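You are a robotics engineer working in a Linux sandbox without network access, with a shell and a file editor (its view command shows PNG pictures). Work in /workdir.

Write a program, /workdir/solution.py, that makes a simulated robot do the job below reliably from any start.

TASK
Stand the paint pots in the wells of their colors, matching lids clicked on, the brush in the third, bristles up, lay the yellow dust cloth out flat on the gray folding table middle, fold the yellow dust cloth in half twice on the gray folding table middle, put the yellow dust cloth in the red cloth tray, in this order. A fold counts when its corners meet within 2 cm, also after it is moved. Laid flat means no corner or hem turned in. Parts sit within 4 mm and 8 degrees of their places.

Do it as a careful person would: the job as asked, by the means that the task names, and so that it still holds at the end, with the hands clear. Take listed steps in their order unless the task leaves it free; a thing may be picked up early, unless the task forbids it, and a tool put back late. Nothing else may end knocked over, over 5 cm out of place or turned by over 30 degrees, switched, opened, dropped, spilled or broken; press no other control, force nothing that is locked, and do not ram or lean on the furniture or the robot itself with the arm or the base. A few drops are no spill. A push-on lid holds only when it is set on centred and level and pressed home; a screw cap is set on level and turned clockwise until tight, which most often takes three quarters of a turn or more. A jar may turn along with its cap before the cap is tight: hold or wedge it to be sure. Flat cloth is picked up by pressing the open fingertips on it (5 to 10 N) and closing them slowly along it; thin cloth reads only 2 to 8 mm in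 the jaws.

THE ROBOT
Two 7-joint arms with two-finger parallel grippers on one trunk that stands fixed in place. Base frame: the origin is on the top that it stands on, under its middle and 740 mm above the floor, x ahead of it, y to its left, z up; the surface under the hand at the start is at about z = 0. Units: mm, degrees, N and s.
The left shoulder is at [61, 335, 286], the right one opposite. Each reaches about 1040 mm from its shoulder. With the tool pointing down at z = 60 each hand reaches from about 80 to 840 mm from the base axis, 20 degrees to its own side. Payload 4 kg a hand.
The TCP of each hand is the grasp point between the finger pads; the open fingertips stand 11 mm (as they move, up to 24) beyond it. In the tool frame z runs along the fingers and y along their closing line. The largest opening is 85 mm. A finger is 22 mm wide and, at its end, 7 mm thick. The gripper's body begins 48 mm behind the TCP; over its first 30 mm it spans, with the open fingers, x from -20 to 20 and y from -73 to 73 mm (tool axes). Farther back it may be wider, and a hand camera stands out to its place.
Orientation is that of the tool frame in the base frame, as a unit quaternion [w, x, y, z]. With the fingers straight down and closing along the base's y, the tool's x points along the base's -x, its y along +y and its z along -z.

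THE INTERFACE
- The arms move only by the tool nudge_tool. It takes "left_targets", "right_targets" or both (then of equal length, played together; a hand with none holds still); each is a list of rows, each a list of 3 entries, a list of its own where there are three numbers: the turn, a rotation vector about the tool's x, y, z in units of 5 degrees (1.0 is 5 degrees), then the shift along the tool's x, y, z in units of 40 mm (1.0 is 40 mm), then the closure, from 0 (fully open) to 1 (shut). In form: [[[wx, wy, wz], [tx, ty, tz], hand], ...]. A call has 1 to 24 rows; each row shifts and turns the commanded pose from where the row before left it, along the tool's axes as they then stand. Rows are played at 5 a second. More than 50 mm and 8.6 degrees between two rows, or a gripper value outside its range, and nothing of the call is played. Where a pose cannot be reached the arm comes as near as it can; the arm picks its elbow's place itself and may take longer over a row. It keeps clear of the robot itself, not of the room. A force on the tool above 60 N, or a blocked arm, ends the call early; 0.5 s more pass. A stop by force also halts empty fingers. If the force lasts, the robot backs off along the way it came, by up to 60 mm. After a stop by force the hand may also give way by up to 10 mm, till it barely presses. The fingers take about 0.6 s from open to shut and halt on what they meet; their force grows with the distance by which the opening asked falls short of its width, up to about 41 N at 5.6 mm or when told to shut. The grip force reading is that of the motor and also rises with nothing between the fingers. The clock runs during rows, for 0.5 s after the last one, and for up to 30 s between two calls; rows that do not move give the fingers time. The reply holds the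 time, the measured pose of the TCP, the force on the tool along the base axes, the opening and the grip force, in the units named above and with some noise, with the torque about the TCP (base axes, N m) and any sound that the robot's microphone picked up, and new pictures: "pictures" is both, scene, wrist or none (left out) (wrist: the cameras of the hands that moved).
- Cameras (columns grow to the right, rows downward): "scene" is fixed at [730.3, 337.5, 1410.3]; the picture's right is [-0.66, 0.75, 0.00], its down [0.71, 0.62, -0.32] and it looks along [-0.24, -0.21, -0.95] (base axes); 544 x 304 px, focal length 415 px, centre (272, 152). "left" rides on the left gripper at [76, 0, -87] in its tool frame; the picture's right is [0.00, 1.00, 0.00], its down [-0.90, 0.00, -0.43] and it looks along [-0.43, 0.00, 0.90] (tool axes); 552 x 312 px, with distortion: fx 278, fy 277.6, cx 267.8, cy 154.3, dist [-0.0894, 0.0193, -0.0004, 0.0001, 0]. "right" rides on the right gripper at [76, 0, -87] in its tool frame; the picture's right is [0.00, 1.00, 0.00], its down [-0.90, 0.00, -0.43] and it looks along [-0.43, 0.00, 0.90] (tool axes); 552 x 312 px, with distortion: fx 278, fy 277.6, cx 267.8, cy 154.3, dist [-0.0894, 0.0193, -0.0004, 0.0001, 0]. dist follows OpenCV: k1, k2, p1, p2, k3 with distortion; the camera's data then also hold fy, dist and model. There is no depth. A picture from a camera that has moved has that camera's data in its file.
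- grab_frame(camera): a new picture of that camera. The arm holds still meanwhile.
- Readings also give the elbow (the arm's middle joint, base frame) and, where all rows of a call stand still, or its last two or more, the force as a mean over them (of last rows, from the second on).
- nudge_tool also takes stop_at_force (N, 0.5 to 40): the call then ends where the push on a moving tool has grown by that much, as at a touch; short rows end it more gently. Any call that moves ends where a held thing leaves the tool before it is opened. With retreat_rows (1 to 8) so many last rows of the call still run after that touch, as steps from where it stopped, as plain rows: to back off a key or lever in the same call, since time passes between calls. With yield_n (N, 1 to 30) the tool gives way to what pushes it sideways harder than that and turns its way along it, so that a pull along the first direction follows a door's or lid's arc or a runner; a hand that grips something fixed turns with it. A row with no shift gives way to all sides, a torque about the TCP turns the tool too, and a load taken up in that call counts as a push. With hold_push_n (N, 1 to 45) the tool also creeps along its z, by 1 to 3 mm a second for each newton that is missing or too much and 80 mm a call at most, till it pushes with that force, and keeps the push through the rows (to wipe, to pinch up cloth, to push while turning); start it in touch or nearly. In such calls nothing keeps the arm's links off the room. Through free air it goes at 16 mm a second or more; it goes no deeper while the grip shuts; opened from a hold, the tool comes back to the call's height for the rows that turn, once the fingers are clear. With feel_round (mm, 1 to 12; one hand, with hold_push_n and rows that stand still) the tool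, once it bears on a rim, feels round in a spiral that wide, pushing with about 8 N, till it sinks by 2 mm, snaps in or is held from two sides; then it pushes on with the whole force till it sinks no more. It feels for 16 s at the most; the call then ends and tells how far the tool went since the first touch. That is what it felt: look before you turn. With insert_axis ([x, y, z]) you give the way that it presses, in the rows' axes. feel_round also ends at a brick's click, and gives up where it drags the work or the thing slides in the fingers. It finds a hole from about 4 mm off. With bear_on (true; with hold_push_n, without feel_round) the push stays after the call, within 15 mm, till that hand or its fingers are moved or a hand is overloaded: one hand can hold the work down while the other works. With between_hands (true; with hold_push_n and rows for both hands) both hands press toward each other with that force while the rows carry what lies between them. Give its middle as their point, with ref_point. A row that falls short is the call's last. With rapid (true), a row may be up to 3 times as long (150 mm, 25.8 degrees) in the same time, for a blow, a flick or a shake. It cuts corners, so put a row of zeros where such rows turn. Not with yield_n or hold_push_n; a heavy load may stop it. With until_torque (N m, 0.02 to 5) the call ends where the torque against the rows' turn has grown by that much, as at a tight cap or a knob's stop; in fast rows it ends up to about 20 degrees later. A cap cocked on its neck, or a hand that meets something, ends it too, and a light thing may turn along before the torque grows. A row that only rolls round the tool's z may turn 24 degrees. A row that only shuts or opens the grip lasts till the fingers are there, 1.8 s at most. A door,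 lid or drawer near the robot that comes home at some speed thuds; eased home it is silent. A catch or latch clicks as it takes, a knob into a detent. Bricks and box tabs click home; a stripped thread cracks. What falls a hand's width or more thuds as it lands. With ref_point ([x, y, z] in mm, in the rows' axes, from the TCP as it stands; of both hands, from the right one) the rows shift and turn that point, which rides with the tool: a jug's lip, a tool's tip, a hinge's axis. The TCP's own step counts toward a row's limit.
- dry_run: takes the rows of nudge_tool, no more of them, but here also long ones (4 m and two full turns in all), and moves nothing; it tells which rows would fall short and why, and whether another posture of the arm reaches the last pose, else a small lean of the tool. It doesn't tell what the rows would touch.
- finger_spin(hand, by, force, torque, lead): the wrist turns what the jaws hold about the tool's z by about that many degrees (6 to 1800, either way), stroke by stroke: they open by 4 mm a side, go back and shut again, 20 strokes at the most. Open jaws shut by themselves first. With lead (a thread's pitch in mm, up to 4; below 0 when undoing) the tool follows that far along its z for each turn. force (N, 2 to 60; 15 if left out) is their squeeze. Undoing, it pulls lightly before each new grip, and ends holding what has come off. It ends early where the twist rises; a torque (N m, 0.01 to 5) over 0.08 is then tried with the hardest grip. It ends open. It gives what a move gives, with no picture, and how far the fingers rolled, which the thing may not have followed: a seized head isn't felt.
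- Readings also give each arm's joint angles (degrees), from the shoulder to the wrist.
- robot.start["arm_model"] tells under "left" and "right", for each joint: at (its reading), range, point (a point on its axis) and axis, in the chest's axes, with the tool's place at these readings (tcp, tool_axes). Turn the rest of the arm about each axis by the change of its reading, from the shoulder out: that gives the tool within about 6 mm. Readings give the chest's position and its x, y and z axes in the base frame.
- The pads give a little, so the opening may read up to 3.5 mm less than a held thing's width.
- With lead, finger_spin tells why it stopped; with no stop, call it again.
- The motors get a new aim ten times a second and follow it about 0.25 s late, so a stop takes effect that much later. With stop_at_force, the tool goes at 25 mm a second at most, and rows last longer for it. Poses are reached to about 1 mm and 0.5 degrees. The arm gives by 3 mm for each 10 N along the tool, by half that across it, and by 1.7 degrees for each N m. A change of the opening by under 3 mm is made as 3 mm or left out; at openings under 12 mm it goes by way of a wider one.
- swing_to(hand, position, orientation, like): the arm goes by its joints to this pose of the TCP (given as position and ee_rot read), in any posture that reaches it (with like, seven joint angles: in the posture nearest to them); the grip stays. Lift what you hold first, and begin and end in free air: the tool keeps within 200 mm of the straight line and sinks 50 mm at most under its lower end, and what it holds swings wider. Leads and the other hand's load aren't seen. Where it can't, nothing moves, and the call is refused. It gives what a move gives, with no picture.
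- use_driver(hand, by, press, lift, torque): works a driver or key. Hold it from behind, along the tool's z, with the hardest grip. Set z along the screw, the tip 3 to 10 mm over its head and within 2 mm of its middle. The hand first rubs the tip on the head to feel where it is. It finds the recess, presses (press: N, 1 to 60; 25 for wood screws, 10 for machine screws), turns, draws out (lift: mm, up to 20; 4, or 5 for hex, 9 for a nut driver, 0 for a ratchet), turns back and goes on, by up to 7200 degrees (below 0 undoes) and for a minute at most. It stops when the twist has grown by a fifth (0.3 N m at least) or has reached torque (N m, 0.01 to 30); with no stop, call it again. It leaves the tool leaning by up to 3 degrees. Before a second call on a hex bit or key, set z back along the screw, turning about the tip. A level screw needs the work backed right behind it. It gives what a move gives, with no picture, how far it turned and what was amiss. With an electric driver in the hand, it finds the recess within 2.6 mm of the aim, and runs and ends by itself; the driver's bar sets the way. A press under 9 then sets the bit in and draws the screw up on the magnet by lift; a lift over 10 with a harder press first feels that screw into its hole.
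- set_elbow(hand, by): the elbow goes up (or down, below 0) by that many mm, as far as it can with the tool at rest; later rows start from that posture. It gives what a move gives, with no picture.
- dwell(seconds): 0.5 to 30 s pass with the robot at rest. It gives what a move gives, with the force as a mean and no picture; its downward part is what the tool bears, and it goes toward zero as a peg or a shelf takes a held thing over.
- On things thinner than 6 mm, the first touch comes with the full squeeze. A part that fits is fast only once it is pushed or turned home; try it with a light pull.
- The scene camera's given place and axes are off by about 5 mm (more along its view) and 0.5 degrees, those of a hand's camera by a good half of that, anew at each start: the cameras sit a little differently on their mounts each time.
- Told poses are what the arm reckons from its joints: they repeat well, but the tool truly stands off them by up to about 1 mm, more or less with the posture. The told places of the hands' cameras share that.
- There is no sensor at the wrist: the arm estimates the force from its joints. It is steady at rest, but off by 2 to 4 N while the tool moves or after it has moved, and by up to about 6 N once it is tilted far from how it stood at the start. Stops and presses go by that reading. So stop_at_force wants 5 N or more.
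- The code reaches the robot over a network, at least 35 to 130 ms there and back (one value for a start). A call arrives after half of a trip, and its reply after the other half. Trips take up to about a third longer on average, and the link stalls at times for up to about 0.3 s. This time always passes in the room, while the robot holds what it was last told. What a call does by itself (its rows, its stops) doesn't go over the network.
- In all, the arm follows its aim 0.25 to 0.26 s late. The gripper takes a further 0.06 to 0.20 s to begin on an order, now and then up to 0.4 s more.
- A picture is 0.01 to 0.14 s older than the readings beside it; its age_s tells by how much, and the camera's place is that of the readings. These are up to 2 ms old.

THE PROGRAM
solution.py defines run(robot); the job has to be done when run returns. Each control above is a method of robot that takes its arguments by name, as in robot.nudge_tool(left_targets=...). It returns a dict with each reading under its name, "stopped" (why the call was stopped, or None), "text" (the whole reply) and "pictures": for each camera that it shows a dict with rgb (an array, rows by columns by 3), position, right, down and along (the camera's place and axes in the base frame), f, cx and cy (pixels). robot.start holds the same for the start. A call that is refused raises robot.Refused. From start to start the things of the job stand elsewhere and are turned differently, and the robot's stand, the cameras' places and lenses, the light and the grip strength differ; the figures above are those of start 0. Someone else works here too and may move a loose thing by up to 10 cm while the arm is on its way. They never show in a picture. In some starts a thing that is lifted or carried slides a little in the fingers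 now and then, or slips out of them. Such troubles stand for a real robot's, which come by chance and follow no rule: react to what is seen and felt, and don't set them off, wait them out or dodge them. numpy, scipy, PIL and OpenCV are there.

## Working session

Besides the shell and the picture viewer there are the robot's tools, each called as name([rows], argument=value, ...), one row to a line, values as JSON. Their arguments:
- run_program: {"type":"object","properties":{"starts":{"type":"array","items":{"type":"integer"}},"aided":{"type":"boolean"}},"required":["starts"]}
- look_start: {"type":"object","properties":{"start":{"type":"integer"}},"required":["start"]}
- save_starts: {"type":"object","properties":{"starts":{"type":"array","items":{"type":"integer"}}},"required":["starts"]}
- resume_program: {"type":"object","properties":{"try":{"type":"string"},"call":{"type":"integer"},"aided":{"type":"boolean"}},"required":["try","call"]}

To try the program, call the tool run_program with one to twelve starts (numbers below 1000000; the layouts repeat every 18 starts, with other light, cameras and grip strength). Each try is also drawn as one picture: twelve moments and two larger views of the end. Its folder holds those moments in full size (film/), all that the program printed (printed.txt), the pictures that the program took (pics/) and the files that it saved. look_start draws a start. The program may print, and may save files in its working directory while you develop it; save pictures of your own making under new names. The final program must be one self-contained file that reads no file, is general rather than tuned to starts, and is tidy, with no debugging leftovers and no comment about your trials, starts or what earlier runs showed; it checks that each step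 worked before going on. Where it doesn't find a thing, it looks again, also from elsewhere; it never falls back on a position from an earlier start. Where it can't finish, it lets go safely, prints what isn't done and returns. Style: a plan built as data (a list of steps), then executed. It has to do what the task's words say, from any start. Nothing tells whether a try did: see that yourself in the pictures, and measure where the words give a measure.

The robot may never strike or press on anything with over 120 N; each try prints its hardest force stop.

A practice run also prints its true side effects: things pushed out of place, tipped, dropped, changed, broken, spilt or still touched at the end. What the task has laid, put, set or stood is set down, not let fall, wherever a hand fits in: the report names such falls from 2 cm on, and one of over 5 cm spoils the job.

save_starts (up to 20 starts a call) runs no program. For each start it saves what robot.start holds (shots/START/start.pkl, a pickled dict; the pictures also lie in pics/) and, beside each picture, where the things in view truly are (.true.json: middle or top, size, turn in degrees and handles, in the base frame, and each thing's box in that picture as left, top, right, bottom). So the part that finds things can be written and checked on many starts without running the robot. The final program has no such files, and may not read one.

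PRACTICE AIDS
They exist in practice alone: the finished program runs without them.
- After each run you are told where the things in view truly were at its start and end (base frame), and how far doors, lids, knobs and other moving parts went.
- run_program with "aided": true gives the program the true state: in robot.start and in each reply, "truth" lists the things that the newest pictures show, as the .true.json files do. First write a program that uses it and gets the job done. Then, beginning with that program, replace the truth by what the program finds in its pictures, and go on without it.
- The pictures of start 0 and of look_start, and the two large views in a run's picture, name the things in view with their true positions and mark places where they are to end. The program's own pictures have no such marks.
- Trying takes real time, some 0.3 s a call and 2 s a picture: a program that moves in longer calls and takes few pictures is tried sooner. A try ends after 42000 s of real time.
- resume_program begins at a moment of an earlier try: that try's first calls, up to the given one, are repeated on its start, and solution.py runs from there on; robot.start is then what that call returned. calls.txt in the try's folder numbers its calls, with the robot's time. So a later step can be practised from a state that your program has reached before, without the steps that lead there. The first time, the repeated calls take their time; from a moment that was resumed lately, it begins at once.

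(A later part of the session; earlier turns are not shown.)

```bash
cd /workdir && cat src/g_cloth.py
```

```text
# ---------------------------------------------------------------- handling the cloth
# Most moves with the cloth are of one kind: pinch it, let it hang, glide it onto the table and let go.
# Held by two corners it spreads out. Held by the ends of its middle line it falls in half, corner on corner.

MIDDLE_SIZE = 400.0
ROBOT_BLOCKS = [block((0, 0), (0, 0), 50, 60), block((0, 0), (42, 0), 32, 110),
                block((61, 335), (61, 335), 54, 300), block((61, -335), (61, -335), 54, 300)]


@dataclasses.dataclass
class Grip:
    """A place to pinch: the fingers close along the heading, give or take the play in degrees."""
    xy: np.ndarray
    heading: float
    opening: float
    play: float = 0.0
    height: float = 2.0
    upright: float = 12.0       # the lean that costs one
    slant: float = None         # at a corner: from the heading to the line that halves the corner
    curled: bool = False        # at a corner: whether its tip is turned under


@dataclasses.dataclass
class Hold:
    """How the cloth hangs from its grips, and how it is to lie behind them when it has landed."""
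    grips: list
    span: float                 # between the hands
    drop: float                 # from the fingertips down to the hem
    lead: float                 # of the cloth ahead of the hands
    width: float
    body: float = None          # held by an edge or a corner: the heading from there into the cloth
    lean: tuple = (0.0,)        # of the fingers, in the last keys
    strict: float = 12.0        # the miss of that lean that costs one
    rear: tuple = (0.0, 0.0)    # toward the side that had better trail, as long as the cost of its leading
    clockwise: float = 0.0      # the cost of each degree that the cloth is turned that way, which tends to skew it
    bias: float = 0.0           # of the pinches, toward the side that will trail
    stray: float = 25.0         # the cost of landing wholly outside the table's middle
    nearest: float = 0.0        # the least x that is sought for the middle of the landed cloth
    then: object = None         # from a flight to the holds that may come next, the likeliest first
    after: object = None        # from a flight to the further cost of how it leaves the cloth
    EXACT = 0                   # in so many last keys the lean has to be the wished one

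    @property
    def length(self):
        return self.drop + self.lead

    @property
    def glide(self):
        """Rows of distance ahead and height of the fingertips that lay the cloth out behind them, hem first."""
        drop = self.drop
        return np.array([(0, drop + 18), (70, drop - 22), (drop / 2 + 58, drop / 2), (drop + 14, 32), (drop + 36, 18)])


class Lay(Hold):
    """A hold by an edge. Its glide ends straight down, so that the held hem lands ahead, and with a stroke onward."""
    OVER, SLANT, BACK, PULL, LEAN, EXACT = 28.0, -4.0, 22.0, 2.8, 28.0, 2

    @property
    def length(self):
        return self.drop + self.lead + 20

    @property
    def glide(self):
        drop, end = self.drop, self.drop + 32
        return np.vstack([super().glide[:3], (drop + 10, self.OVER + 16), (end, self.OVER),
                          (end + self.SLANT, 10), (end + self.SLANT, 5), (end + 35, 5)])


@dataclasses.dataclass
class Flight:
    """A planned move: each hand's grip and its keys from the pinch on, and how the cloth lands."""
    cost: float
    hold: Hold
    grips: dict
    keys: dict
    course: float
    ahead: np.ndarray           # at the pinch: toward the side of the cloth that will lead
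    shape: np.ndarray           # the landed cloth's corners, the two by the hands first

    def part(self, first, last=None):
        return [keys[first:last] for keys in self.keys.values()]


class ClothHandler:
    """Plans and makes single moves with the cloth."""

    def __init__(self, scene):
        self.scene, self.body = scene, scene.body

    # ------------------------------------------------------------ planning

    @staticmethod
    def pinch_ways(hand, grip):
        """The ways down onto a grip, with their costs."""
        ways, costs = [], []
        for turn in (0.0, -grip.play, grip.play)[:3 if grip.play else 1]:
            for yaw in hand.yaws(grip.xy, grip.heading + 90 + turn):
                for lean in (0, -4, 4, -10, 10, -20, 20):
                    low = tip_pose(grip.xy + heading(yaw) * lean * 0.4, grip.height + abs(lean) * 0.17, yaw,
                                   heading(yaw) * lean, grip.opening)
                    ways.append([moved(low, dz=SAFE_HEIGHT), moved(low, dz=40), low])
                    costs.append((turn / 15) ** 2 + (lean / grip.upright) ** 2)
        return np.array(ways), np.array(costs)

    def pinches(self, grips, keep=3):
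        """The cheapest ways to take the grips, no two alike in their wrists' turns: (cost, {hand: (grip, pose)})."""
        body, found = self.body, []
        for hands in itertools.permutations(body.hands):
            options = [self.pinch_ways(hand, grip) for hand, grip in zip(hands, grips)]
            options += [(np.array([[body.rest_pose(hands[1])] * 3]), 0.0)] * (2 - len(grips))
            trials = [Rehearsal(hand, ways, body.blocks(), steps=1) for hand, (ways, _) in zip(hands, options)]
            costs = [trial.cost + extra for trial, (_, extra) in zip(trials, options)]
            picks = np.array(list(itertools.product(*[np.argsort(cost)[:10] for cost in costs])))
            gaps = gap_between(trials[0].balls[picks[:, 0]], COARSE_RADII, trials[1].balls[picks[:, 1]], COARSE_RADII)
            total = sum(cost[pick] for cost, pick in zip(costs, picks.T)) + 2 * tightest(gaps, 10, 45)
            seen = []
            for i in np.argsort(total):
                lows = np.array([trial.ways[pick, -1] for trial, pick in zip(trials, picks[i])])
                if total[i] < FORBIDDEN and all(abs(lows[:, 3] - other).max() > 90 for other in seen):
                    seen.append(lows[:, 3])
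                    found.append((float(total[i]), dict(zip(hands, zip(grips, lows)))))
        return sorted(found, key=lambda option: option[0])[:keep]

    def ease(self, grips):
        """The cost of taking these grips."""
        return min([FORBIDDEN] + [cost for cost, _ in self.pinches(grips, 1)])

    def outside(self, corners):
        """The share of a rectangle that lies outside the table's middle."""
        u, v = (share.reshape(-1, 1) for share in np.meshgrid(*[np.linspace(0.03, 0.97, 12)] * 2))
        points = corners[..., :1, :] + u * (corners[..., 1:2, :] - corners[..., :1, :]) \
            + v * (corners[..., 3:, :] - corners[..., :1, :])
        return np.clip((abs(points - self.scene.middle).max(-1) - MIDDLE_SIZE / 2) / 24 + 0.5, 0, 1).mean(-1)

    def room(self, points):
        """How far these places on the table are from the robot and from all that stands there."""
        tray = self.scene.tray
        beside = (abs(spun(points - tray.xy, -tray.yaw)) - (tray.LENGTH / 2, tray.WIDTH / 2)).max(-1)
        return np.minimum(plan_gap(points, np.array(ROBOT_BLOCKS + self.body.things())).min(-1), beside)

    def landings(self, hold):
        """Places to land the cloth on: rows of cost, the hands' last x and y, and their course; and the cloth's corners."""
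        shifts = np.array([(x, y) for x in range(-40, 161, 20) for y in range(-120, 121, 30)], float)
        centres = np.maximum(self.scene.middle, (hold.nearest, -math.inf)) + shifts
        along, aside = np.linspace(20 - hold.glide[-1, 0], hold.lead + 6, 21), np.linspace(-0.5, 0.5, 17) * hold.width
        swept = np.array([*itertools.product(along, aside[::8]), *itertools.product(along[::10], aside)])
        rows, corners = [], []
        for course in range(-180, 180, 15):
            ends = centres + heading(course) * (hold.length / 2 - hold.lead)
            shapes = centres[:, None] + rectangle((0, 0), course, hold.length, hold.width)
            cost = hold.stray * self.outside(shapes) + (shifts ** 2).sum(1) / 130 ** 2 \
                + 2 * squeeze(self.room(ends[:, None] + spun(swept, course)).min(1), 4, 25)
            best = np.argsort(cost)[[0, 1, 2, 4, 7, 11, 17, 25]]
            rows.append(np.c_[cost[best], ends[best], np.full(len(best), course)]), corners.append(shapes[best])
        rows, corners = np.vstack(rows), np.vstack(corners)
        return rows[rows[:, 0] < FORBIDDEN], corners[rows[:, 0] < FORBIDDEN]

    @staticmethod
    def ways(hold, taken, ends, courses):
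        """For each landing, each hand's keys from the pinch to the end of the glide, and how far the cloth turns."""
        glide, places = hold.glide, np.array([grip.xy for grip, _ in taken.values()])
        centre = places.mean(0)
        line = bearing(places[0] - places[-1]) if len(places) == 2 else hold.body + 90
        if hold.body is None:
            turns = wrap(courses - line - 90, 180)
        else:
            ahead = line + 90 + 180 * (abs(wrap(line + 90 - hold.body)) < 90)
            turns = wrap(courses - ahead)
        onward = np.array([heading(course) for course in courses])
        shares = np.r_[0, 0, 0, 0.33, 0.67, [1] * (1 + len(glide))]
        spans = np.r_[0, min(hold.span, apart(places[0], places[-1])), [hold.span] * (len(shares) - 2)]
        ways = {}
        for (hand, (grip, low)), side in zip(taken.items(), (1, -1) if len(places) == 2 else (0,)):
            half = np.array([[heading(line + turn * share) * side for share in shares] for turn in turns])
            keys = np.zeros(half.shape[:2] + (7,))
            keys[:, :, :2] = centre + (ends - onward * glide[-1, 0] - centre)[:, None] * shares[:, None] + half * spans[:, None] / 2
            keys[:, 6:, :2] += onward[:, None] * glide[:, :1]
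            keys[:, 0, :2] = grip.xy
            keys[:, :, 2] = np.r_[max(min(110.0, hold.drop / 2), tip_of(low)[2]), [hold.drop + 45] * 5, glide[:, 1]]
            twist = 0.0
            if grip.slant is not None:
                twist = wrap(bearing(-heading(line) * side - heading(ahead)) - grip.heading - grip.slant)
            keys[:, :, 3] = low[3] + turns[:, None] * shares + twist * np.r_[0, 0.5, 0.5, [1] * (3 + len(glide))]
            ways[hand] = keys
        wishes = onward[:, None] * np.r_[[0] * (len(shares) - len(hold.lean)), hold.lean][:, None]
        leans = easy_leans({hand: keys[:, :, :3].reshape(-1, 3) for hand, keys in ways.items()}, wishes.reshape(-1, 2))
        for hand, (grip, low) in taken.items():
            keys = ways[hand]
            misses, last = leans[hand].reshape(wishes.shape) - wishes, len(shares) - hold.EXACT
            misses[:, last:] *= np.maximum(0, 1 - 6 / (np.linalg.norm(misses[:, last:], axis=2, keepdims=True) + 1e-9))
            keys[:, :, 4:6] = wishes + misses
            keys[:, 0, 4:6] = (keys[:, 0, 4:6] + low[4:6]) / 2
            ways[hand] = np.concatenate([np.tile(low, (len(turns), 1, 1)), by_tips(keys)], 1)
            ways[hand][:, :2, :2] -= hold.bias * np.array([[heading(angle)] for angle in courses - turns])
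        return ways, turns

    def flights(self, hold, pinches=None):
        """The flights that can be made with a hold, the easiest first."""
        pinches = pinches or self.pinches(hold.grips)
        rows, shapes = self.landings(hold) if pinches else ((), ())
        flights = []
        for cost, taken in pinches if len(rows) else ():
            ways, turns = self.ways(hold, taken, rows[:, 1:3], rows[:, 3])
            ahead = np.array([heading(angle) for angle in rows[:, 3] - turns])
            total = cost + rows[:, 0] + (turns / 120) ** 2 + np.maximum(0, ahead @ hold.rear) - hold.clockwise * np.minimum(0, turns)
            easy, onward = np.ones(len(rows), bool), np.array([heading(course) for course in rows[:, 3]])
            for hand, keys in ways.items():
                leans = (keys[:, -len(hold.lean):, 4:6] * onward[:, None]).sum(2)
                total += (((leans - hold.lean) / hold.strict) ** 2).mean(1)
                if hold.EXACT:
                    total += 1.5 * np.maximum(leans[:, -1], 0) + np.linalg.norm(keys[:, -1, 4:6], axis=1) / 3
                azimuth = np.degrees(np.arctan2(*(keys[:, :, 1::-1] - hand.model.shoulder[1::-1]).transpose(2, 0, 1)))
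                easy &= abs(keys[:, :, 3] - azimuth).max(1) < 185
            ranks = ((rows[:, 3] == rows[:, 3:]) & (total < total[:, None])).sum(1)
            picks = np.flatnonzero(easy)[np.argsort((total + 0.8 * ranks)[easy])[:52]]
            strains = self.body.rate({hand: keys[picks] for hand, keys in ways.items()}) if len(picks) else ()
            flights += [(Flight(total[i] + strain, hold, {hand: grip for hand, (grip, _) in taken.items()},
                                {hand: keys[i] for hand, keys in ways.items()}, rows[i, 3], ahead[i], shapes[i]), strain)
                        for i, strain in zip(picks, strains)]
        flights.sort(key=lambda pair: pair[0].cost)
        for flight, strain in flights[:3] if flights and flights[0][0].cost >= FORBIDDEN else ():
            eased, flight.keys = self.body.polish(flight.keys, np.r_[[0.02] * (len(hold.glide) + 5), 0.1, 0.3])
            flight.cost += eased - strain
        return sorted((flight for flight, _ in flights if flight.cost < FORBIDDEN), key=lambda flight: flight.cost)

    def plan(self, hold):
        """The best flight for a hold, with a view to the move that is to follow it; or None."""
        tried = []
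        for flight in self.flights(hold):
            if flight.cost >= min([FORBIDDEN] + [other.cost - 0.3 for other in tried]) or len(tried) == 16:
                break
            if all(abs(flight.shape - other.shape).max() > 45 for other in tried):
                flight.cost += hold.after(flight) if hold.after else 0
                if hold.then:
                    flight.cost += min(FORBIDDEN / 2, max(self.ease(following.grips) for following in hold.then(flight)))
                tried.append(flight)
        tried.sort(key=lambda flight: flight.cost)
        best = None
        for flight in tried[:5]:
            if best and best.cost < flight.cost + 1.5:
                break
            if hold.then and flight.cost < FORBIDDEN / 2:
                following = self.flights(hold.then(flight)[0])
                flight.cost += min(following[0].cost, FORBIDDEN / 4) * 0.7 if following else FORBIDDEN / 2
            best = flight if not best or flight.cost < best.cost else best
        return best

    # ------------------------------------------------------------ moving

    def press(self, lows, force):
        """Sets the fingertips on the cloth at these poses; a hand with none keeps out of the way."""
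        body = self.body
        body.travel({hand: moved(lows[hand], dz=SAFE_HEIGHT) if hand in lows else body.rest_pose(hand) for hand in body.hands})
        body.play_out(Path(*lows).to(*[moved(low, dz=14) for low in lows.values()]))
        for hand in lows:
            hand.aim = moved(hand.pose, opening=hand.aim[6])
        body.play_out(Path(*lows).to(*[moved(low, dz=1) for low in lows.values()], rows=2))
        self.bear_down(list(lows), force)

    def bear_down(self, hands, force):
        self.body.play(Path(*hands).to(*[hand.braced(force) for hand in hands], rows=3).wait(1), hold_push_n=force)

    def slide_jaws(self, hands, openings, force, stroke=(0.0, 0.0)):
        """Opens or closes the fingers step by step while their tips stay pressed on the cloth.

        The tips reach out as they close, and the hand makes room for that a row late, so that the push never drops."""
        path, step = Path(*hands), np.array(stroke) / len(openings)
        rises = 0.6 * np.diff(tip_reach(np.r_[hands[0].aim[6], openings]))
        for opening, rise in zip(openings, rises if rises.sum() < 0 else np.r_[0.3, rises]):
            path.to(*[moved(p, step, rise, opening) for p in path.ends()])
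        self.body.play(path.wait(2) if step.any() else path, hold_push_n=force)

    def rise_to(self, hands, height, speed):
        self.body.play_out(Path(*hands).to(*[moved(hand.aim, dz=height - tip_of(hand.aim)[2]) for hand in hands], speed=speed))

    def pinch(self, flight, force):
        """Pinches the cloth up and lifts it a little; gives the thickness in each of the hold's grips."""
        hands, opening = list(flight.keys), flight.hold.grips[0].opening
        self.press({hand: keys[0] for hand, keys in flight.keys.items()}, force)
        self.slide_jaws(hands, [*np.linspace(opening, 14, max(2, round(opening / 16)))[1:], 0.0], force)
        self.rise_to(hands, 26, 60)
        return np.array([hand.opening for hand in hands])

    def put_back(self, flight, opening):
        """Undoes a pinch: the fingers draw the cloth flat again as they open."""
        hands = list(flight.keys)
        self.rise_to(hands, 4, 60)
        self.bear_down(hands, 7)
        self.slide_jaws(hands, np.linspace(14, opening, round(opening / 14)), 7)
        self.rise_to(hands, 35, 90)

    def hang(self, flight):
        """Lifts the pinched cloth and draws the hands apart, a hem till it is taut. The rest of the flight keeps that span."""
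        hands, wide = list(flight.keys), [keys[3] for keys in flight.keys.values()]
        by_hem = isinstance(flight.hold, Lay)
        slack = max(-8.0 * by_hem, flight.hold.span - apart(flight.hold.grips[0].xy, flight.hold.grips[-1].xy))
        line = unit((tip_of(wide[0]) - tip_of(wide[-1]))[:2])

        def widened(by):
            return [moved(p, side * line * by / 2) for p, side in zip(wide, (1, -1))]

        def tension():
            return float((hands[-1].force - hands[0].force)[:2] @ line / 2)

        self.body.play_out(Path(*hands).through(flight.part(1, 2), 130).through(flight.part(2, 3), 190).wait(1))
        if len(hands) < 2:
            return
        gain, idle = -min(slack, 16) * by_hem, None
        if slack + gain > 8 and self.body.play(Path(*hands).to(*widened(gain), speed=14), stop_at_force=12):
            gain = apart(*[tip_of(hand.pose) for hand in hands]) - flight.hold.span - 8
        for gain in np.arange(gain, min(gain + 37, 25), 4) if by_hem else ():
            self.body.play_out(Path(*hands).to(*widened(gain)).wait(3))
            idle = np.clip(tension(), 0, 4) if idle is None else idle
            if tension() - idle > Lay.PULL:
                break
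        self.change_span(flight, gain)

    def change_span(self, flight, gain):
        """Fits the rest of a flight to the span that the cloth has allowed. With a much shorter one it is planned anew."""
        first, second = flight.part(3)
        lines = (first - second)[:, :2] / np.linalg.norm((first - second)[:, :2], axis=1, keepdims=True)
        first[:, :2] += lines * gain / 2
        second[:, :2] -= lines * gain / 2
        if gain < -14:
            taken = {hand: (flight.grips[hand], keys[0]) for hand, keys in flight.keys.items()}
            others = self.flights(dataclasses.replace(flight.hold, span=flight.hold.span + gain), [(0.0, taken)])
            if not others:
                raise Trouble("the cloth is held too short to be laid out")
            flight.keys, flight.course, flight.shape = others[0].keys, others[0].course, others[0].shape

    def glide(self, flight):
        """Lets the pinched cloth hang, and lays it out behind the hands."""
        hands = list(flight.keys)
        self.hang(flight)
        self.body.raise_elbows(hands, 15)
        self.body.play_out(Path(*hands).through(flight.part(3, 8), 190).wait(4))
        self.body.raise_elbows(hands, 12)
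        self.body.play_out(Path(*hands).through(flight.part(8, 10), 150).through(flight.part(10, 12), 90))

    def let_go(self, flight):
        """Lets go of a crease and draws the fingers off it."""
        path = Path(*flight.keys).grip(36, 2).wait(1)
        self.body.play_out(path.to(*[moved(p, heading(flight.course) * 40, 30) for p in path.ends()], speed=80).up(70))

    def set_down(self, flight):
        """Lands the held hem. The fingers open, pressed on it, as they stroke onward, and so draw the pinches flat.

        A curled tip is first wiped open on the table. Where the arms have no room for all this, the hem is just let go."""
        body, hands, onward = self.body, list(flight.keys), heading(flight.course)
        body.raise_elbows(hands, 9)
        path = Path(*hands)
        if body.foresee({hand: np.vstack([hand.aim, keys[-3:]]) for hand, keys in flight.keys.items()})[1].min() < 14:
            body.play_out(path.grip(44, 3).up(100))
            return
        if any(grip.curled for grip in flight.grips.values()):
            path.to(*[moved(keys[-3], -onward * Lay.BACK, -1) for keys in flight.keys.values()], speed=60)
        landed = [moved(keys[-2], dz=np.linalg.norm(keys[-2, 4:6]) * 0.17) for keys in flight.keys.values()]
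        body.play_out(path.through(flight.part(-3, -2), 60).to(*landed, speed=60).wait(1))
        self.bear_down(hands, 9)
        self.slide_jaws(hands, np.linspace(12, 44, 5), 9, onward * np.diff(flight.hold.glide[-2:, 0]))
        body.play_out(Path(*hands).up(30, speed=90).up(70))

    def pat(self, spots, outward, height=2.0, sweep=0.0):
        """Presses the cloth flat with the shut fingertips, spot after spot. They sweep outward so far before they press."""
        body, options = self.body, []
        for hand in body.hands:
            ways, costs = [], []
            for yaw, lean, aside in itertools.product(hand.yaws(spots[0], bearing(outward) + 90), (0, -10, 10, -20, 20), (0, -5, 5)):
                lows = [tip_pose(spot, height + abs(aside) * 0.19, yaw, outward * lean + across(outward) * aside)
                        for spot in (spots[0], spots[-1])]
                first = moved(lows[0], -outward * sweep)
                ways.append([moved(first, dz=SAFE_HEIGHT), first, *lows, moved(lows[1], dz=SAFE_HEIGHT)])
                costs.append((lean / 14) ** 2 + (aside / 4) ** 2 + abs(yaw - hand.aim[3]) / 180)
            costs = body.rate({hand: np.array(ways)}) + costs
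            options.append((costs.min() + (hand is body.right), hand, ways[np.argmin(costs)]))
        cost, hand, way = min(options, key=lambda option: option[0])
        if cost >= FORBIDDEN:
            for part in np.array_split(spots, 2) if len(spots) > 2 else ():
                self.pat(part, outward, height, sweep)
            return
        body.travel({other: way[0] if other is hand else body.rest_pose(other) for other in body.hands})
        path = Path(hand)
        for low in np.linspace(way[2], way[3], len(spots)):
            first = moved(low, -outward * sweep)
            body.play_out(path.to(moved(first, dz=26)).through([[moved(first, dz=3), moved(low, dz=3)]], 60))
            body.play(Path(hand).wait(5), hold_push_n=14)
            path = Path(hand).to(moved(low, dz=26))
        body.play_out(path.up(100))

    def drag(self, corners, goal):
        """Slides a folded cloth, with the open fingertips pressed on its middle, till its corners lie at the goal."""
        hand, start, end = self.body.left, corners.mean(0), goal.mean(0)
        diagonal = bearing(corners[3] - corners[1])
        shares, ways, costs = np.linspace(0, 1, 7), [], []
        least = wrap(bearing(goal[3] - goal[1]) - diagonal)
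        for bow, late, yaw, lean, whole in itertools.product((0, 0.12, -0.1, -0.2), (0.0, 0.35), hand.yaws(start, diagonal, 45),
                                                             (0, -8, 8, -16, 16), (least, least + 360)[:1 + (least < -90)]):
            places = start + np.outer(shares, end - start) + np.outer(np.sin(np.pi * shares ** 0.7), across(end - start) * bow)
            turns = whole * np.clip((shares - late) / 0.6, 0, 1)
            room = self.room(np.array([place + spun(corners - start, turn) for place, turn in zip(places, turns)]))
            ways.append([pose(place, 7 + abs(lean) * 0.17, yaw + turn, heading(yaw + turn) * lean, 80) for place, turn in zip(places, turns)])
            costs.append(abs(bow) * 8 + abs(lean) / 4 + late + abs(whole) / 90 + abs(wrap(yaw - diagonal - 90, 180)) / 20
                         + 3 * np.minimum(squeeze(room[1:].min(), 0, 30), 20))
        ways = by_tips(ways)
        costs = self.body.rate({hand: ways}) + costs
        if costs.min() >= FORBIDDEN:
            raise Trouble("no way to slide the cloth")
        way = ways[np.argmin(costs)]
        self.press({hand: way[0]}, 9)
        self.body.play(Path(hand).through([way[1:] + np.eye(7)[2] * (hand.aim[2] - way[0, 2])], 90).wait(1), hold_push_n=9)
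        self.body.play_out(Path(hand).up(30, speed=80).up(70))
```

```bash
cd /workdir && cat src/h_work.py; cat src/f_sheet.py
```

```text
# ---------------------------------------------------------------- the steps with the cloth
# A folded cloth's outline is kept in one order. Folded once: an open corner, the two ends of the crease, the other open
# corner. Folded twice: the second crease's open end, the cloth's centre, the first crease's ends, the corners that meet.

HALF, QUARTER = np.array([276.0, 167.0]), np.array([168.0, 139.0])


def ordered(quad, like):
    """The corners of a four-sided figure in the order of those of a like one."""
    orders = [np.roll(quad[::step], shift, 0) for step in (1, -1) for shift in range(4)]
    return min(orders, key=lambda order: ((order - order.mean(0) - like + like.mean(0)) ** 2).sum())


class ClothWork:
    """Spreading, folding and stowing the cloth; each step ends with a look at what it has done."""
    SECOND_INSETS, SECOND_FORCE, SECOND_BIAS = (16, 14), 14, 5.5
    SECOND_LEAN = (-12, -24, -34, -38, -38, -38, -38)
    OVERHANG, FACE_LEAN, TRAY_LEAN = 34.0, 70.0, 25.0

    def __init__(self, scene):
        self.scene, self.body, self.handler = scene, scene.body, ClothHandler(scene)
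        self.near = None
        self.folds, self.corners, self.floor = 0, None, 0.0     # how often it is folded, and where it lies so
        self.laid, self.first_fold = None, None                 # the flight that last laid it out, and the next one
        self.shunned = []                                       # grips that have not served: place, radius, what is left of their promise
        self.awkward = []                                       # where it has lain flat but could not be folded
        self.rounds, self.misses, self.creased = 0, 0, False
        self.random = np.random.default_rng(0)

    @property
    def leeway(self):
        """A factor on the limits of the checks: where many rounds have failed, the camera may be measuring a little off."""
        return 1 + 0.04 * np.clip(self.rounds - 5, 0, 7)

    def see(self, height, corners=None, z=2.0):
        """The cloth from above, whole if it can be had; it is sought all over the table if need be."""
        body, scene, yaw = self.body, self.scene, 0.0
        if corners is not None:
            self.near, yaw = corners.mean(0), np.clip(wrap(box_round(corners)[1] + 90, 180), -60, 60)
        if rows_between(body.right.aim, body.rest_pose(body.right)) > 0.5:
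            body.travel({body.right: body.rest_pose(body.right)})
        spots, sheet = [spot[0] for spot in SURVEY + FURTHER], None
        for attempt in range(len(spots)):
            view = scene.look(self.near, height, yaw, ahead=0.17 * height)
            try:
                sheet = Sheet(view, self.near, z=z)
            except Trouble:
                self.near, height = np.array(spots[attempt], float), 500
                continue
            self.near = sheet.centre
            if sheet.whole or attempt >= 3:
                return sheet
            height, yaw = min(height + 50, 560), (yaw, 30, -30)[attempt]
        raise Trouble("the cloth was not found")

    # ------------------------------------------------------------ spreading

    @staticmethod
    def corner_grip(corner, side, opening=40, inset=12):
        """The pinch near a corner that closes along its first or its second side."""
        along, turn = corner.sides[side], (1, -1)[side]
        angle = np.clip((corner.sides[1] - corner.sides[0]) % 360, 30, 90)
        depth = 30 + 12 / math.tan(math.radians(angle))
        return Grip(corner.xy + heading(along) * depth + heading(along + 90 * turn) * inset, along, opening, 15,
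                    slant=45 * turn, curled=corner.curled)

    def edge_hold(self, grips, span, body):
        """The hold by two points of the cloth's edge. The wider they are apart, the less hangs below them."""
        length = min(np.prod(CLOTH) / (span + 29), CLOTH[0] + 10)
        return Lay(grips, span, length - 49, 30, max(span + 27, CLOTH[1] - 30), body, nearest=230,
                   lean=(Lay.LEAN / 2, Lay.LEAN, Lay.LEAN, Lay.LEAN, -2.5, -2.5), strict=6,
                   then=lambda flight: [self.first_hold(flight.shape, flight)],
                   after=lambda flight: 15 * sum(abs(ordered(quad, flight.shape) - flight.shape).max() < 50 for quad in self.awkward))

    def corner_holds(self, sheet, luck):
        """Ways to hang the cloth by a hem or by one corner, each with its promise, the most promising first."""
        holds, curled = [], sheet.curled_hems(self.laid.shape[:2] if self.laid else ())
        hems = curled + [(worth * (0.15 if curled else 1), *hem) for worth, *hem in sheet.hems()]
        for (worth, a, b, length), sides in itertools.product(hems, ((1, 0), (0, 0), (1, 1))):
            grips, askew = [self.corner_grip(a, sides[0]), self.corner_grip(b, sides[1])], sides != (1, 0)
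            holds.append((worth * 0.45 ** askew, self.edge_hold(grips, length - 29 - 18 * askew, bearing(b.xy - a.xy) + 90)))
        for corner, side in itertools.product(sheet.corners()[:6], (0, 1)):
            grip = self.corner_grip(corner, side)
            holds.append((0.005 + 0.03 * corner.trust,
                          Lay([grip], 0, math.hypot(*CLOTH) - 45, 30, 200, grip.heading + grip.slant, stray=3, nearest=280)))
        holds = [(worth * self.random.uniform(luck, 1) * math.prod(
            left for grip in hold.grips for xy, radius, left in self.shunned if apart(grip.xy, xy) < radius), hold) for worth, hold in holds]
        return sorted(holds, key=lambda pair: -pair[0])

    def spread(self, sheet, luck):
        """Lifts the cloth and lays it down anew; gives its corners as they are meant to lie, or None."""
        handler, least, flight = self.handler, math.inf, None
        for worth, hold in self.corner_holds(sheet, luck):
            doubt = -25 * math.log(worth + 1e-9)
            if doubt + 8 > least:
                break
            option = handler.plan(hold)
            if option and doubt + option.cost < least:
                least, flight = doubt + option.cost, option
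        if not flight:
            raise Trouble("no corner of the cloth can be reached")
        return self.lay(flight, 9)

    def lay(self, flight, force, thickest=math.inf):
        """Makes a flight that lays the cloth out. A hem that has been held twice running had better trail the next time."""
        grips, held = list(flight.grips.values()), self.handler.pinch(flight, force)
        missed = (held < 1.6) | (held > thickest)
        if missed.any():
            self.shunned += [(grip.xy, 15, 0.25) for grip, miss in zip(grips, missed) if miss]
            return self.handler.put_back(flight, grips[0].opening + 2)
        again = self.laid and all(min(apart(grip.xy, corner) for corner in self.laid.shape[:2]) < 70 for grip in grips)
        self.folds, self.floor, self.laid = 0, 0.0, flight
        self.handler.glide(flight)
        self.handler.set_down(flight)
        self.shunned = [(corner, 70, 0.5) for corner in flight.shape[:2] if again]
        return flight.shape

    def unfold(self, sheet, attempt):
        """Opens a fold that is not true. A small, light pinch takes the top layer alone."""
        corners, opening, force = ordered(sheet.quad(), self.corners), 36 + 2 * attempt, 7 + attempt
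        if self.folds == 1 and attempt < 2:
            corners = corners[::int(np.sign(-cv2.contourArea(np.float32(corners), True)))]
            a, b, inward = corners[0], corners[3], bearing(corners[1] + corners[2] - corners[0] - corners[3])
            grips = [self.corner_grip(Corner(a + heading(inward) * 3, (inward - 90, inward)), 1, opening, 16),
                     self.corner_grip(Corner(b + heading(inward) * 3, (inward, inward + 90)), 0, opening, 16)]
            flight = self.handler.plan(self.edge_hold(grips, CLOTH[1] - 37, inward))
            if flight and flight.cost < 35:
                return self.lay(flight, force, 3.6)
        if self.folds == 1:
            place, inward = corners[[0, 3]].mean(0), unit(corners[1] - corners[0])
        else:
            place, inward = corners[0] + unit(corners[3] - corners[0]) * (70 if self.floor else 45), unit(corners[1] - corners[0])
        grip = Grip(place + inward * ((31, 46, 38)[attempt % 3] + 8 * self.floor), bearing(inward), opening, height=2 + self.floor, slant=0.0)
        flight = self.handler.plan(Lay([grip], 0, 340, 40, 200, grip.heading, stray=3, nearest=280))
        return flight and self.lay(flight, force)

    def smooth_corners(self, sheet, limit):
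        """Presses down the corners that stand up or have just been uncurled; tells whether there were any.

        A tip that lies turned under is not pressed, for that would set its crease."""
        corners, flaws, flight = sheet.quad(), sheet.strays()[1], self.laid
        wiped = [keys[-1] for hand, keys in flight.keys.items() if flight.grips[hand].curled] if flight else []
        due = [(corner, flaw) for corner, flaw in zip(corners, flaws) if flaw >= limit or any(apart(corner, p) < 70 for p in wiped)]
        if any(10.5 < flaw < 16 for flaw in flaws):
            return False
        for corner, flaw in due:
            outward = unit(corner - corners.mean(0))
            self.handler.pat([corner - outward * np.clip(flaw, 13, 20)], outward, sweep=28)
        return bool(due)

    def lay_flat(self):
        scene, shape = self.scene, self.corners if self.folds else None
        scene.heap, self.shunned, self.rounds = [], [], self.rounds + 1
        self.near = scene.middle + (40, -30) if self.near is None else self.near
        scene.tray.find(scene.look(scene.tray.xy, 400, -20, ahead=60))
        for attempt in range(14):
            sheet = self.see(480, shape, 2 + self.floor)
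            limits = np.add((18, 12, 8, 6) if self.creased else (5.5, 10, 7.5, 5.8), np.clip(attempt - 5, 0, 3) * 0.7)
            placed = self.handler.outside(sheet.quad()) < 0.3
            if placed and sheet.fits(CLOTH, *limits[:3] + 1.5, 27) and self.smooth_corners(sheet, limits[3]):
                sheet = self.see(480, sheet.quad())
            if placed and sheet.fits(CLOTH, *limits):
                self.first_fold = self.handler.plan(self.first_hold(sheet.quad(), self.laid))
                if self.first_fold and self.first_fold.cost < FORBIDDEN / 2:
                    return
                self.awkward.append(sheet.quad())
            if self.folds and sheet.folded and attempt < 4:
                shape = self.unfold(sheet, attempt)
            else:
                shape = self.spread(sheet, 1.0 if attempt < 2 else 0.4)
        raise Trouble("the cloth does not come to lie flat")

    # ------------------------------------------------------------ folding

    @staticmethod
    def middle_hold(a, b, length, insets, opening, **how):
        """The hold by the two ends of a line across the middle of a cloth of this length."""
        line = unit(b - a)
        grips = [Grip(xy, bearing(line) + 90, opening, upright=7) for xy in (a + line * insets[0], b - line * insets[1])]
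        return Hold(grips, apart(a, b) - sum(insets) - 2, (length - opening) / 2, opening / 2 - 4, apart(a, b), **how)

    def first_hold(self, corners, laid):
        """The hold by the middles of the long sides. The hem that the cloth was laid out by had better come underneath."""
        def second_holds(flight):
            half = flight.shape[[3, 0, 1, 2]]
            return [self.second_hold(spun(half - half.mean(0), turn) + half.mean(0) - (abs(turn) * 1.5, 0)) for turn in (0, -5, 5)]

        corners = np.roll(corners, -int(apart(corners[1], corners[2]) > apart(corners[0], corners[1])), 0)
        inset = (14, 17, 12)[self.misses % 3]
        return self.middle_hold(corners[:2].mean(0), corners[2:].mean(0), CLOTH[0], (inset, inset), 46.0, lean=(-15, -34, -38),
                                bias=1.0, clockwise=0.12, rear=-5 * heading(laid.course) if laid else np.zeros(2), then=second_holds)

    def second_hold(self, half):
        """The hold by the middles of the open side and of the crease.

        The half that leads comes underneath and falls a little short. The bias makes up for that, and so does the way
        in which a top layer comes to lie: slightly to the left of the lower one."""
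        def turn_to_edge(flight):
            corners = self.landed_quarter(flight)
            return (wrap(120 - bearing(corners[3] - corners[1])) / 110) ** 2

        a, b = half[[0, 3]].mean(0), half[1:3].mean(0)
        return self.middle_hold(a, b, CLOTH[1], self.SECOND_INSETS, FULL_OPEN, lean=self.SECOND_LEAN,
                                bias=self.SECOND_BIAS, rear=-5 * across(unit(b - a)), after=turn_to_edge)

    @staticmethod
    def landed_quarter(flight):
        open_end = flight.part(-1)[0][0]
        first = apart(open_end, flight.shape[0]) < apart(open_end, flight.shape[1])
        return flight.shape[[0, 1, 2, 3] if first else [1, 0, 3, 2]]

    def wings(self, flight):
        """What each hand's camera sees of the pinched cloth: for the leading and the trailing side, how far it reaches."""
        return np.array([wings(self.scene.shoot(hand), hand, flight.ahead) for hand in flight.keys])

    def fold_once(self):
        flight = self.first_fold
        held, reaches = self.handler.pinch(flight, 9), self.wings(flight)[:, :, 1]
        if held.min() < 1.9 or np.any(abs(reaches[:, 0] - reaches[:, 1]) > 16):
            self.misses += 1
            self.handler.put_back(flight, 80)
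            raise Trouble("the middles of the cloth's sides could not be taken")
        self.handler.glide(flight)
        self.handler.let_go(flight)
        self.check_half(flight.shape[[3, 0, 1, 2]], 4.0)

    def check_half(self, corners, slack=0.0):
        """Looks at the cloth that is folded once: a layer that stands out makes it too long, or spoils its outline."""
        sheet = self.see(360, corners)
        self.folds, self.corners = 1, ordered(sheet.quad(), corners)
        first, _, second, open_side = side_lengths(self.corners)
        slack += 4 * (self.leeway - 1)
        if abs(open_side - HALF[0]) > 3.6 + slack or abs(first - second) > 4.5 + slack \
                or not sheet.fits(HALF, 12, 12, 3.4 + slack / 2, 6 + slack):
            raise Trouble("the first fold is not true")

    def press_crease(self):
        a, b = self.corners[1:3]
        line, outward = unit(b - a), unit(a + b - self.corners[0] - self.corners[3])
        self.handler.pat(np.linspace(a + line * 13, b - line * 13, round(apart(a, b) / 28)) - outward * 7, outward)
        self.creased = True
        self.check_half(self.corners)

    def fold_again(self):
        """Both layers are held if the pinch at the open side is thick and neither layer stays behind on the table."""
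        flight = self.handler.plan(self.second_hold(self.corners))
        if not flight:
            raise Trouble("no way to fold the cloth again")
        held, reaches = self.handler.pinch(flight, self.SECOND_FORCE), self.wings(flight)
        mostly, most = reaches[:, :, 0], reaches[:, :, 1]
< truncated lines 253-255 >
...r.put_back(flight, FULL_OPEN)
            raise Trouble("both layers of the cloth could not be taken")
        self.handler.glide(flight)
        self.handler.let_go(flight)
        if not self.lies_folded(self.landed_quarter(flight), 10, 8, 6, 9.5):
            raise Trouble("the second fold is not true")

    def lies_folded(self, corners, *limits):
        """Looks at the cloth that is folded twice."""
        sheet = self.see(260, corners, 3 + self.floor)
        self.folds, self.corners = 2, ordered(sheet.quad(), corners)
        return sheet.fits(QUARTER, *np.multiply(limits, self.leeway))

    # ------------------------------------------------------------ into the tray

    def slide_to_edge(self):
        """Slides the folded cloth till the corners that meet stand out over the table's left edge."""
        edge, shape = self.scene.middle[1] + HALF_TABLE[1], self.corners - self.corners[3]
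        shape = spun(shape, 120 - bearing(-shape[1]))
        for short in (14, 0, 0, 0):
            goal = shape + (400, edge + self.OVERHANG - short)
            self.handler.drag(self.corners, goal)
            quad = ordered(self.see(260, goal, 3).quad(), goal)
            self.corners = spun(shape - shape[1], bearing(quad[0] - quad[1] + quad[3] - quad[2])
                                - bearing(shape[0] - shape[1] + shape[3] - shape[2])) + quad[1]
            if abs(self.corners[3, 1] - edge - self.OVERHANG) < 4:
                return
        raise Trouble("the cloth did not come to the table's edge")

    def tray_flight(self):
        """The hand's keys from the grip on the corners that meet, over the table and down into the tray."""
        tray, corners, hand = self.scene.tray, self.corners, self.body.left
        outward = unit(corners[3] - corners[1])
        facing, edge = bearing(outward), self.scene.middle[1] + HALF_TABLE[1]
        grip = corners[3] - outward * (corners[3, 1] - edge - 11 * abs(outward[0]) - 4) / outward[1]
        drop, slant = apart(grip, corners[1]), wrap(facing - bearing(corners[3] - corners[2]))
        ways, costs = [], []
        for turn, side, hanging, landing in itertools.product(range(4), (-90, 90), (20, 32, 44), (self.TRAY_LEAN, 16)):
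            yaw = tray.yaw + 90 * turn
            course = facing + wrap(yaw + slant - facing)
            ahead, slack = heading(course), (np.roll(tray.INSIDE, turn) - QUARTER) / 2
            end = tray.xy + ahead * (drop - math.hypot(*QUARTER) / 2) \
                - spun((slack - np.minimum(20, slack)) * np.sign(heading(slant)), yaw)
            rise = ((0, 4, self.FACE_LEAN), (5, 50, self.FACE_LEAN - 15), (50, 160, 40), (110, drop + 125, 20))
            glide = ((drop + 26, drop + 125, hanging), (drop + 26, drop + 50, hanging), (drop - 6, drop + 2, hanging),
                     (drop / 2 - 16, drop / 2 + 4, (hanging + landing) / 2), (18, 38, landing), (0, 12, landing))
            ways.append([tip_pose(grip - outward * back, z, facing + side, -outward * lean) for back, z, lean in rise]
                        + [tip_pose(end - ahead * back, z, course + side, -ahead * lean) for back, z, lean in glide])
            costs.append(abs(hanging - 30) / 20 + (self.TRAY_LEAN - landing) / 2 + turn % 2)
        costs = self.body.rate({hand: np.array(ways)}) + costs
        if costs.min() >= FORBIDDEN:
            raise Trouble("no way into the tray")
        return np.array(ways[np.argmin(costs)]), outward

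    def stow(self):
        body, hand, tray = self.body, self.body.left, self.scene.tray
        tray.find(self.scene.look(tray.xy, 400, -20, ahead=60))
        self.slide_to_edge()
        keys, outward = self.tray_flight()
        beside = moved(keys[0], outward * 55, opening=70)
        body.travel({hand: moved(beside, dz=135)})
        body.play_out(Path(hand).to(beside).to(moved(keys[0], opening=70), speed=70).wait(1))
        body.play_out(Path(hand).grip(14, 4).grip(0).wait(2))
        if hand.opening < 3.3:
            body.play_out(Path(hand).grip(70, 3).to(beside, speed=70).up(135))
            raise Trouble("the fingers did not take all four layers")
        body.play_out(Path(hand).through([keys[1:3]], 110).through([keys[3:5]], 190).through([keys[5:6]], 120).wait(5))
        body.play_out(Path(hand).through([keys[6:8]], 130).through([keys[8:]], 80).wait(1))
        axes, loose = axes_of(hand.aim), moved(hand.aim, opening=32)
        loose[:3] += axes[:, 1] * np.sign(axes[2, 1]) * 14
        body.play_out(Path(hand).to(loose, rows=3).wait(2))
        body.play_out(Path(hand).to(loose - np.r_[axes[:, 2] * 45, np.zeros(4)], speed=70).up(90))
        self.floor, turn = tray.FLOOR, bearing(tip_of(keys[-1])[:2] - tip_of(keys[5])[:2]) - bearing(outward)
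        if not self.lies_folded(spun(self.corners - self.corners.mean(0), turn) + tray.xy, 12, 12, 8, 16):
            raise Trouble("the cloth does not lie folded in the tray")


# ---------------------------------------------------------------- seeing the cloth

CLOTH = np.array([333.0, 272.0])


def fit_line(points):
    """A point on the line through these points, its direction, and how far they stray from it."""
    dx, dy, x, y = cv2.fitLine(np.float32(points), cv2.DIST_HUBER, 0.7, 0.01, 0.01)[:, 0].astype(float)
    along = np.array([dx, dy]) * np.sign(np.array([dx, dy]) @ (points[-1] - points[0]))
    return np.array([x, y]), along, float(np.std((points - (x, y)) @ across(along)))


def crossing(first, second):
    normal = across(second[1])
    return first[0] + first[1] * ((second[0] - first[0]) @ normal) / (first[1] @ normal + 1e-9)


def side_lengths(corners):
    return np.linalg.norm(np.roll(corners, -1, 0) - corners, axis=1)


def is_yellow(colours):
    red, blue = colours[..., 1], colours[..., 2]
    return (blue < -0.52) & (red < 0.6) & (red < -0.45 * blue)


def wings(view, hand, line):
    """How far a cloth that is pinched across its middle reaches along a line and against it: mostly, and at the most."""
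    tip, out, aside, reaches = tip_of(hand.pose)[:2], np.arange(40.0, 190), np.arange(-44.0, 45, 2), []
    for way in (line, -line):
        places = tip + out[:, None] * way + aside[:, None, None] * across(line)
        colours, seen = view.at(np.dstack([places, np.full(places.shape[:2], 3.0)]))
        cloth = opened(is_yellow(colours) & seen, 1)
        ends = [out[row].max() for row in cloth if row.sum() > 50]
        reaches.append(np.percentile(ends, (50, 92)) if len(ends) > 4 else (math.nan, math.nan))
    return np.array(reaches)


@dataclasses.dataclass(eq=False)
class Corner:
    """A point of the outline that may be one of the cloth's corners."""
    xy: np.ndarray
    sides: tuple                # the headings in which the outline leaves it, anticlockwise and clockwise
    index: int = 0
    trust: float = 1.0
    curled: bool = False        # whether its very tip is turned under


class Sheet:
    """The cloth as one picture shows it from above: its outline runs anticlockwise, a point to each mm."""

    def __init__(self, view, near, reach=330, z=2.0):
        self.grid, colours, seen = view.plan(z, near, reach, 1.0)
        self.shade = colours[..., 0]
        red, blue = colours[..., 1], colours[..., 2]
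        yellow = is_yellow(colours) & seen
        sheen = (blue < -0.27) & (red < -0.5 * blue) & (red > 0) & (self.shade > 0) & seen
        sheen &= closed(yellow, 12) | closed(yellow | opened(sheen & ~yellow, 4), 5)
        found = blobs(opened(closed(yellow | sheen, 2), 2), 2500)
        if not found:
            raise Trouble("the cloth is not in sight")
        self.mask = ndimage.binary_fill_holes(found[0])
        border = max(cv2.findContours(self.mask.astype(np.uint8), cv2.RETR_EXTERNAL, cv2.CHAIN_APPROX_NONE)[0], key=len)[:, 0]
        self.whole = ndimage.minimum_filter(seen, 9, mode="constant")[border[:, 1], border[:, 0]].mean() > 0.985
        points = ndimage.gaussian_filter1d(self.grid[border[:, 1], border[:, 0]], 1.5, axis=0, mode="wrap")
        points = points[::int(np.sign(cv2.contourArea(np.float32(points), True)))]
        run = np.r_[0, np.cumsum(np.linalg.norm(np.diff(points, axis=0), axis=1))]
        self.outline = np.array([np.interp(np.arange(run[-1]), run, column) for column in points.T]).T
        self.area, self.centre = float(self.mask.sum()), self.grid[self.mask].mean(0)

    def stretch(self, first, last):
        return self.outline.take(np.arange(first, last), 0, mode="wrap")

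    def quad(self):
        """The four-sided figure that fits the outline; its first side is a long one."""
        box = rectangle(*box_round(self.outline))[::-1]
        box = np.roll(box, int(apart(box[0], box[1]) < apart(box[1], box[2])), 0)
        lines = []
        for a, b in zip(box, np.roll(box, -1, 0)):
            along, depth = ((self.outline - a) @ np.c_[unit(b - a), across(unit(b - a))]).T
            mine = (depth < 45) & (along > 14) & (along < apart(a, b) - 14)
            lines.append(fit_line(self.outline[mine][np.argsort(along[mine])]) if mine.sum() > 20 else (a, unit(b - a)))
        return np.array([crossing(lines[i - 1], lines[i]) for i in range(4)])

    def strays(self):
        """How far the outline strays from its four-sided figure, in mm: along the sides, and at each corner."""
        quad = self.quad()
        sides = np.array([block(a, b, 0, 0) for a, b in zip(quad, np.roll(quad, 1, 0))])
        reach, off = np.linalg.norm(self.outline[:, None] - quad, axis=2), plan_gap(self.outline, sides).min(1)
        return off[reach.min(1) > 30].max(), np.maximum(reach.min(0) - 2, (off[:, None] * (reach <= 30)).max(0))

    def flaws(self, size):
        """How far the outline is from a rectangle of this size, in mm: in length, in width, along its sides, at its corners."""
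        along, corners = self.strays()
        return np.r_[abs(side_lengths(self.quad()).reshape(2, 2) - size).max(0), along, corners.max()]

    def fits(self, size, *limits):
        return bool(np.all(self.flaws(size) < limits))

    @property
    def folded(self):
        """Whether it is small and square like a cloth that is folded."""
        return self.area < 0.6 * np.prod(CLOTH) and self.area > 0.88 * np.prod(box_round(self.outline)[2:])

    def roughness(self, region):
        """The steepest changes of shade within a region, in per cent for each mm."""
        slopes = np.hypot(*np.gradient(cv2.GaussianBlur(self.shade, (0, 0), 1.8)))
        return 100 * float(np.percentile(slopes[region], 97)) if region.any() else math.inf

    def inside(self, margin):
        return cv2.distanceTransform(self.mask.astype(np.uint8), cv2.DIST_L2, 3) > margin

    def corners(self):
        """The outline's points that look most like a corner lying flat: sharp, square, straight-sided and smooth."""
        before, after = (np.roll(self.outline, step, 0) - self.outline for step in (14, -14))
        angles = np.degrees(np.arctan2(after[:, 0] * before[:, 1] - after[:, 1] * before[:, 0], (after * before).sum(1))) % 360
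        inside, corners = self.inside(4), []
        for i in np.flatnonzero((angles == ndimage.minimum_filter1d(angles, 41, mode="wrap")) & (angles < 135)):
            first, second = fit_line(self.stretch(i - 30, i - 4)), fit_line(self.stretch(i + 5, i + 31))
            angle = 180 - wrap(bearing(second[1]) - bearing(first[1]))
            blunt = min(apart(crossing(first, second), self.outline[i]), 8.0)
            inward = bearing(second[1] - first[1])
            rough = self.roughness(inside & (np.linalg.norm(self.grid - self.outline[i], axis=2) < 42))
            doubt = ((angle - 90) / 22) ** 2 + (max(0.0, blunt - 2) / 2.5) ** 2 + ((first[2] + second[2]) / 1.2) ** 2 \
                + min(3.0, (rough / 2.5) ** 2)
            corners.append(Corner(self.outline[i] - heading(inward) * min(blunt, 2.5),
                                  (bearing(second[1]), bearing(-first[1])), i, math.exp(-doubt / 2)))
        return sorted(corners, key=lambda corner: -corner.trust)

    def hem_end(self, index, last):
        """A plain point of the outline, to stand in for the first or the last corner of a hem."""
        along = bearing(fit_line(self.stretch(index - 15, index + 16))[1]) + 90 * last
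        return Corner(self.outline[index % len(self.outline)], (along, along + 90), index, 0.04)

    def hems(self):
        """Stretches of the outline that may each be one hem: how likely that is, its two ends, and its true length."""
        corners, round_it, hems = self.corners()[:6], len(self.outline), []
        pairs = list(itertools.permutations(corners, 2))
        for corner in corners[:3]:
            pairs += [(corner, self.hem_end(corner.index + 220, True)), (self.hem_end(corner.index - 220, False), corner)]
        sides = (self.quad() - np.roll(self.quad(), 1, 0)) * (self.area > 0.65 * np.prod(CLOTH))
        before, after = (np.roll(self.outline, step, 0) for step in (40, -40))
        chords = (after - before) / np.linalg.norm(after - before, axis=1, keepdims=True)
        dents = ((self.outline - before) * chords[:, ::-1] * [-1, 1]).sum(1)
        for a, b in pairs:
            gap, length = apart(a.xy, b.xy), (b.index - a.index) % round_it
            if gap < 110 or length > 420:
                continue
            side = CLOTH[int(length < 305 and abs(sides @ unit(b.xy - a.xy)).max() < 292)]
            dent = max(0.0, dents.take(np.arange(a.index + 25, a.index + length - 25), mode="wrap").max() - 3)
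            between = max([0.0] + [corner.trust for corner in corners if 20 < (corner.index - a.index) % round_it < length - 20])
            worth = math.sqrt(max(a.trust, 0.005) * max(b.trust, 0.005)) * min(1.0, length / 200) ** 2 \
                + 0.3 * math.exp(-((gap - side) / 16) ** 2) * (length < gap * 1.04 and a in corners and b in corners)
            worth *= (1.0 if side == CLOTH[1] else 0.6 * math.exp(-(max(0, length - 345) / 30) ** 2)) \
                / (1 + (dent / 9) ** 2) / (1 + (between / 0.25) ** 2)
            hems.append((worth, a, b, side if min(a.trust, b.trust) > 0.1 and length > 160 else min(side, length)))
        return [hem for hem in hems if hem[3] > 210]

    def curled_hems(self, held):
        """Where the cloth lies open but for the tip of a corner, other than the ones last held: the hems that end there."""
        quad = self.quad()
        quad, flaws = (values[::int(np.sign(cv2.contourArea(np.float32(quad), True)))] for values in (quad, self.strays()[1]))
        corners = [Corner(xy, (bearing(quad[(i + 1) % 4] - xy), bearing(quad[i - 1] - xy)),
                          curled=flaw > 8.5 and all(apart(xy, other) > 70 for other in held))
                   for i, (xy, flaw) in enumerate(zip(quad, flaws))]
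        return [((0.4, 1.0)[short] * (a.curled + b.curled), a, b, CLOTH[short]) for a, b in zip(corners, corners[1:] + corners[:1])
                for short in [int(apart(a.xy, b.xy) < 295)] if (a.curled or b.curled) and self.fits(CLOTH, 22, 16, 12, 28)]
```

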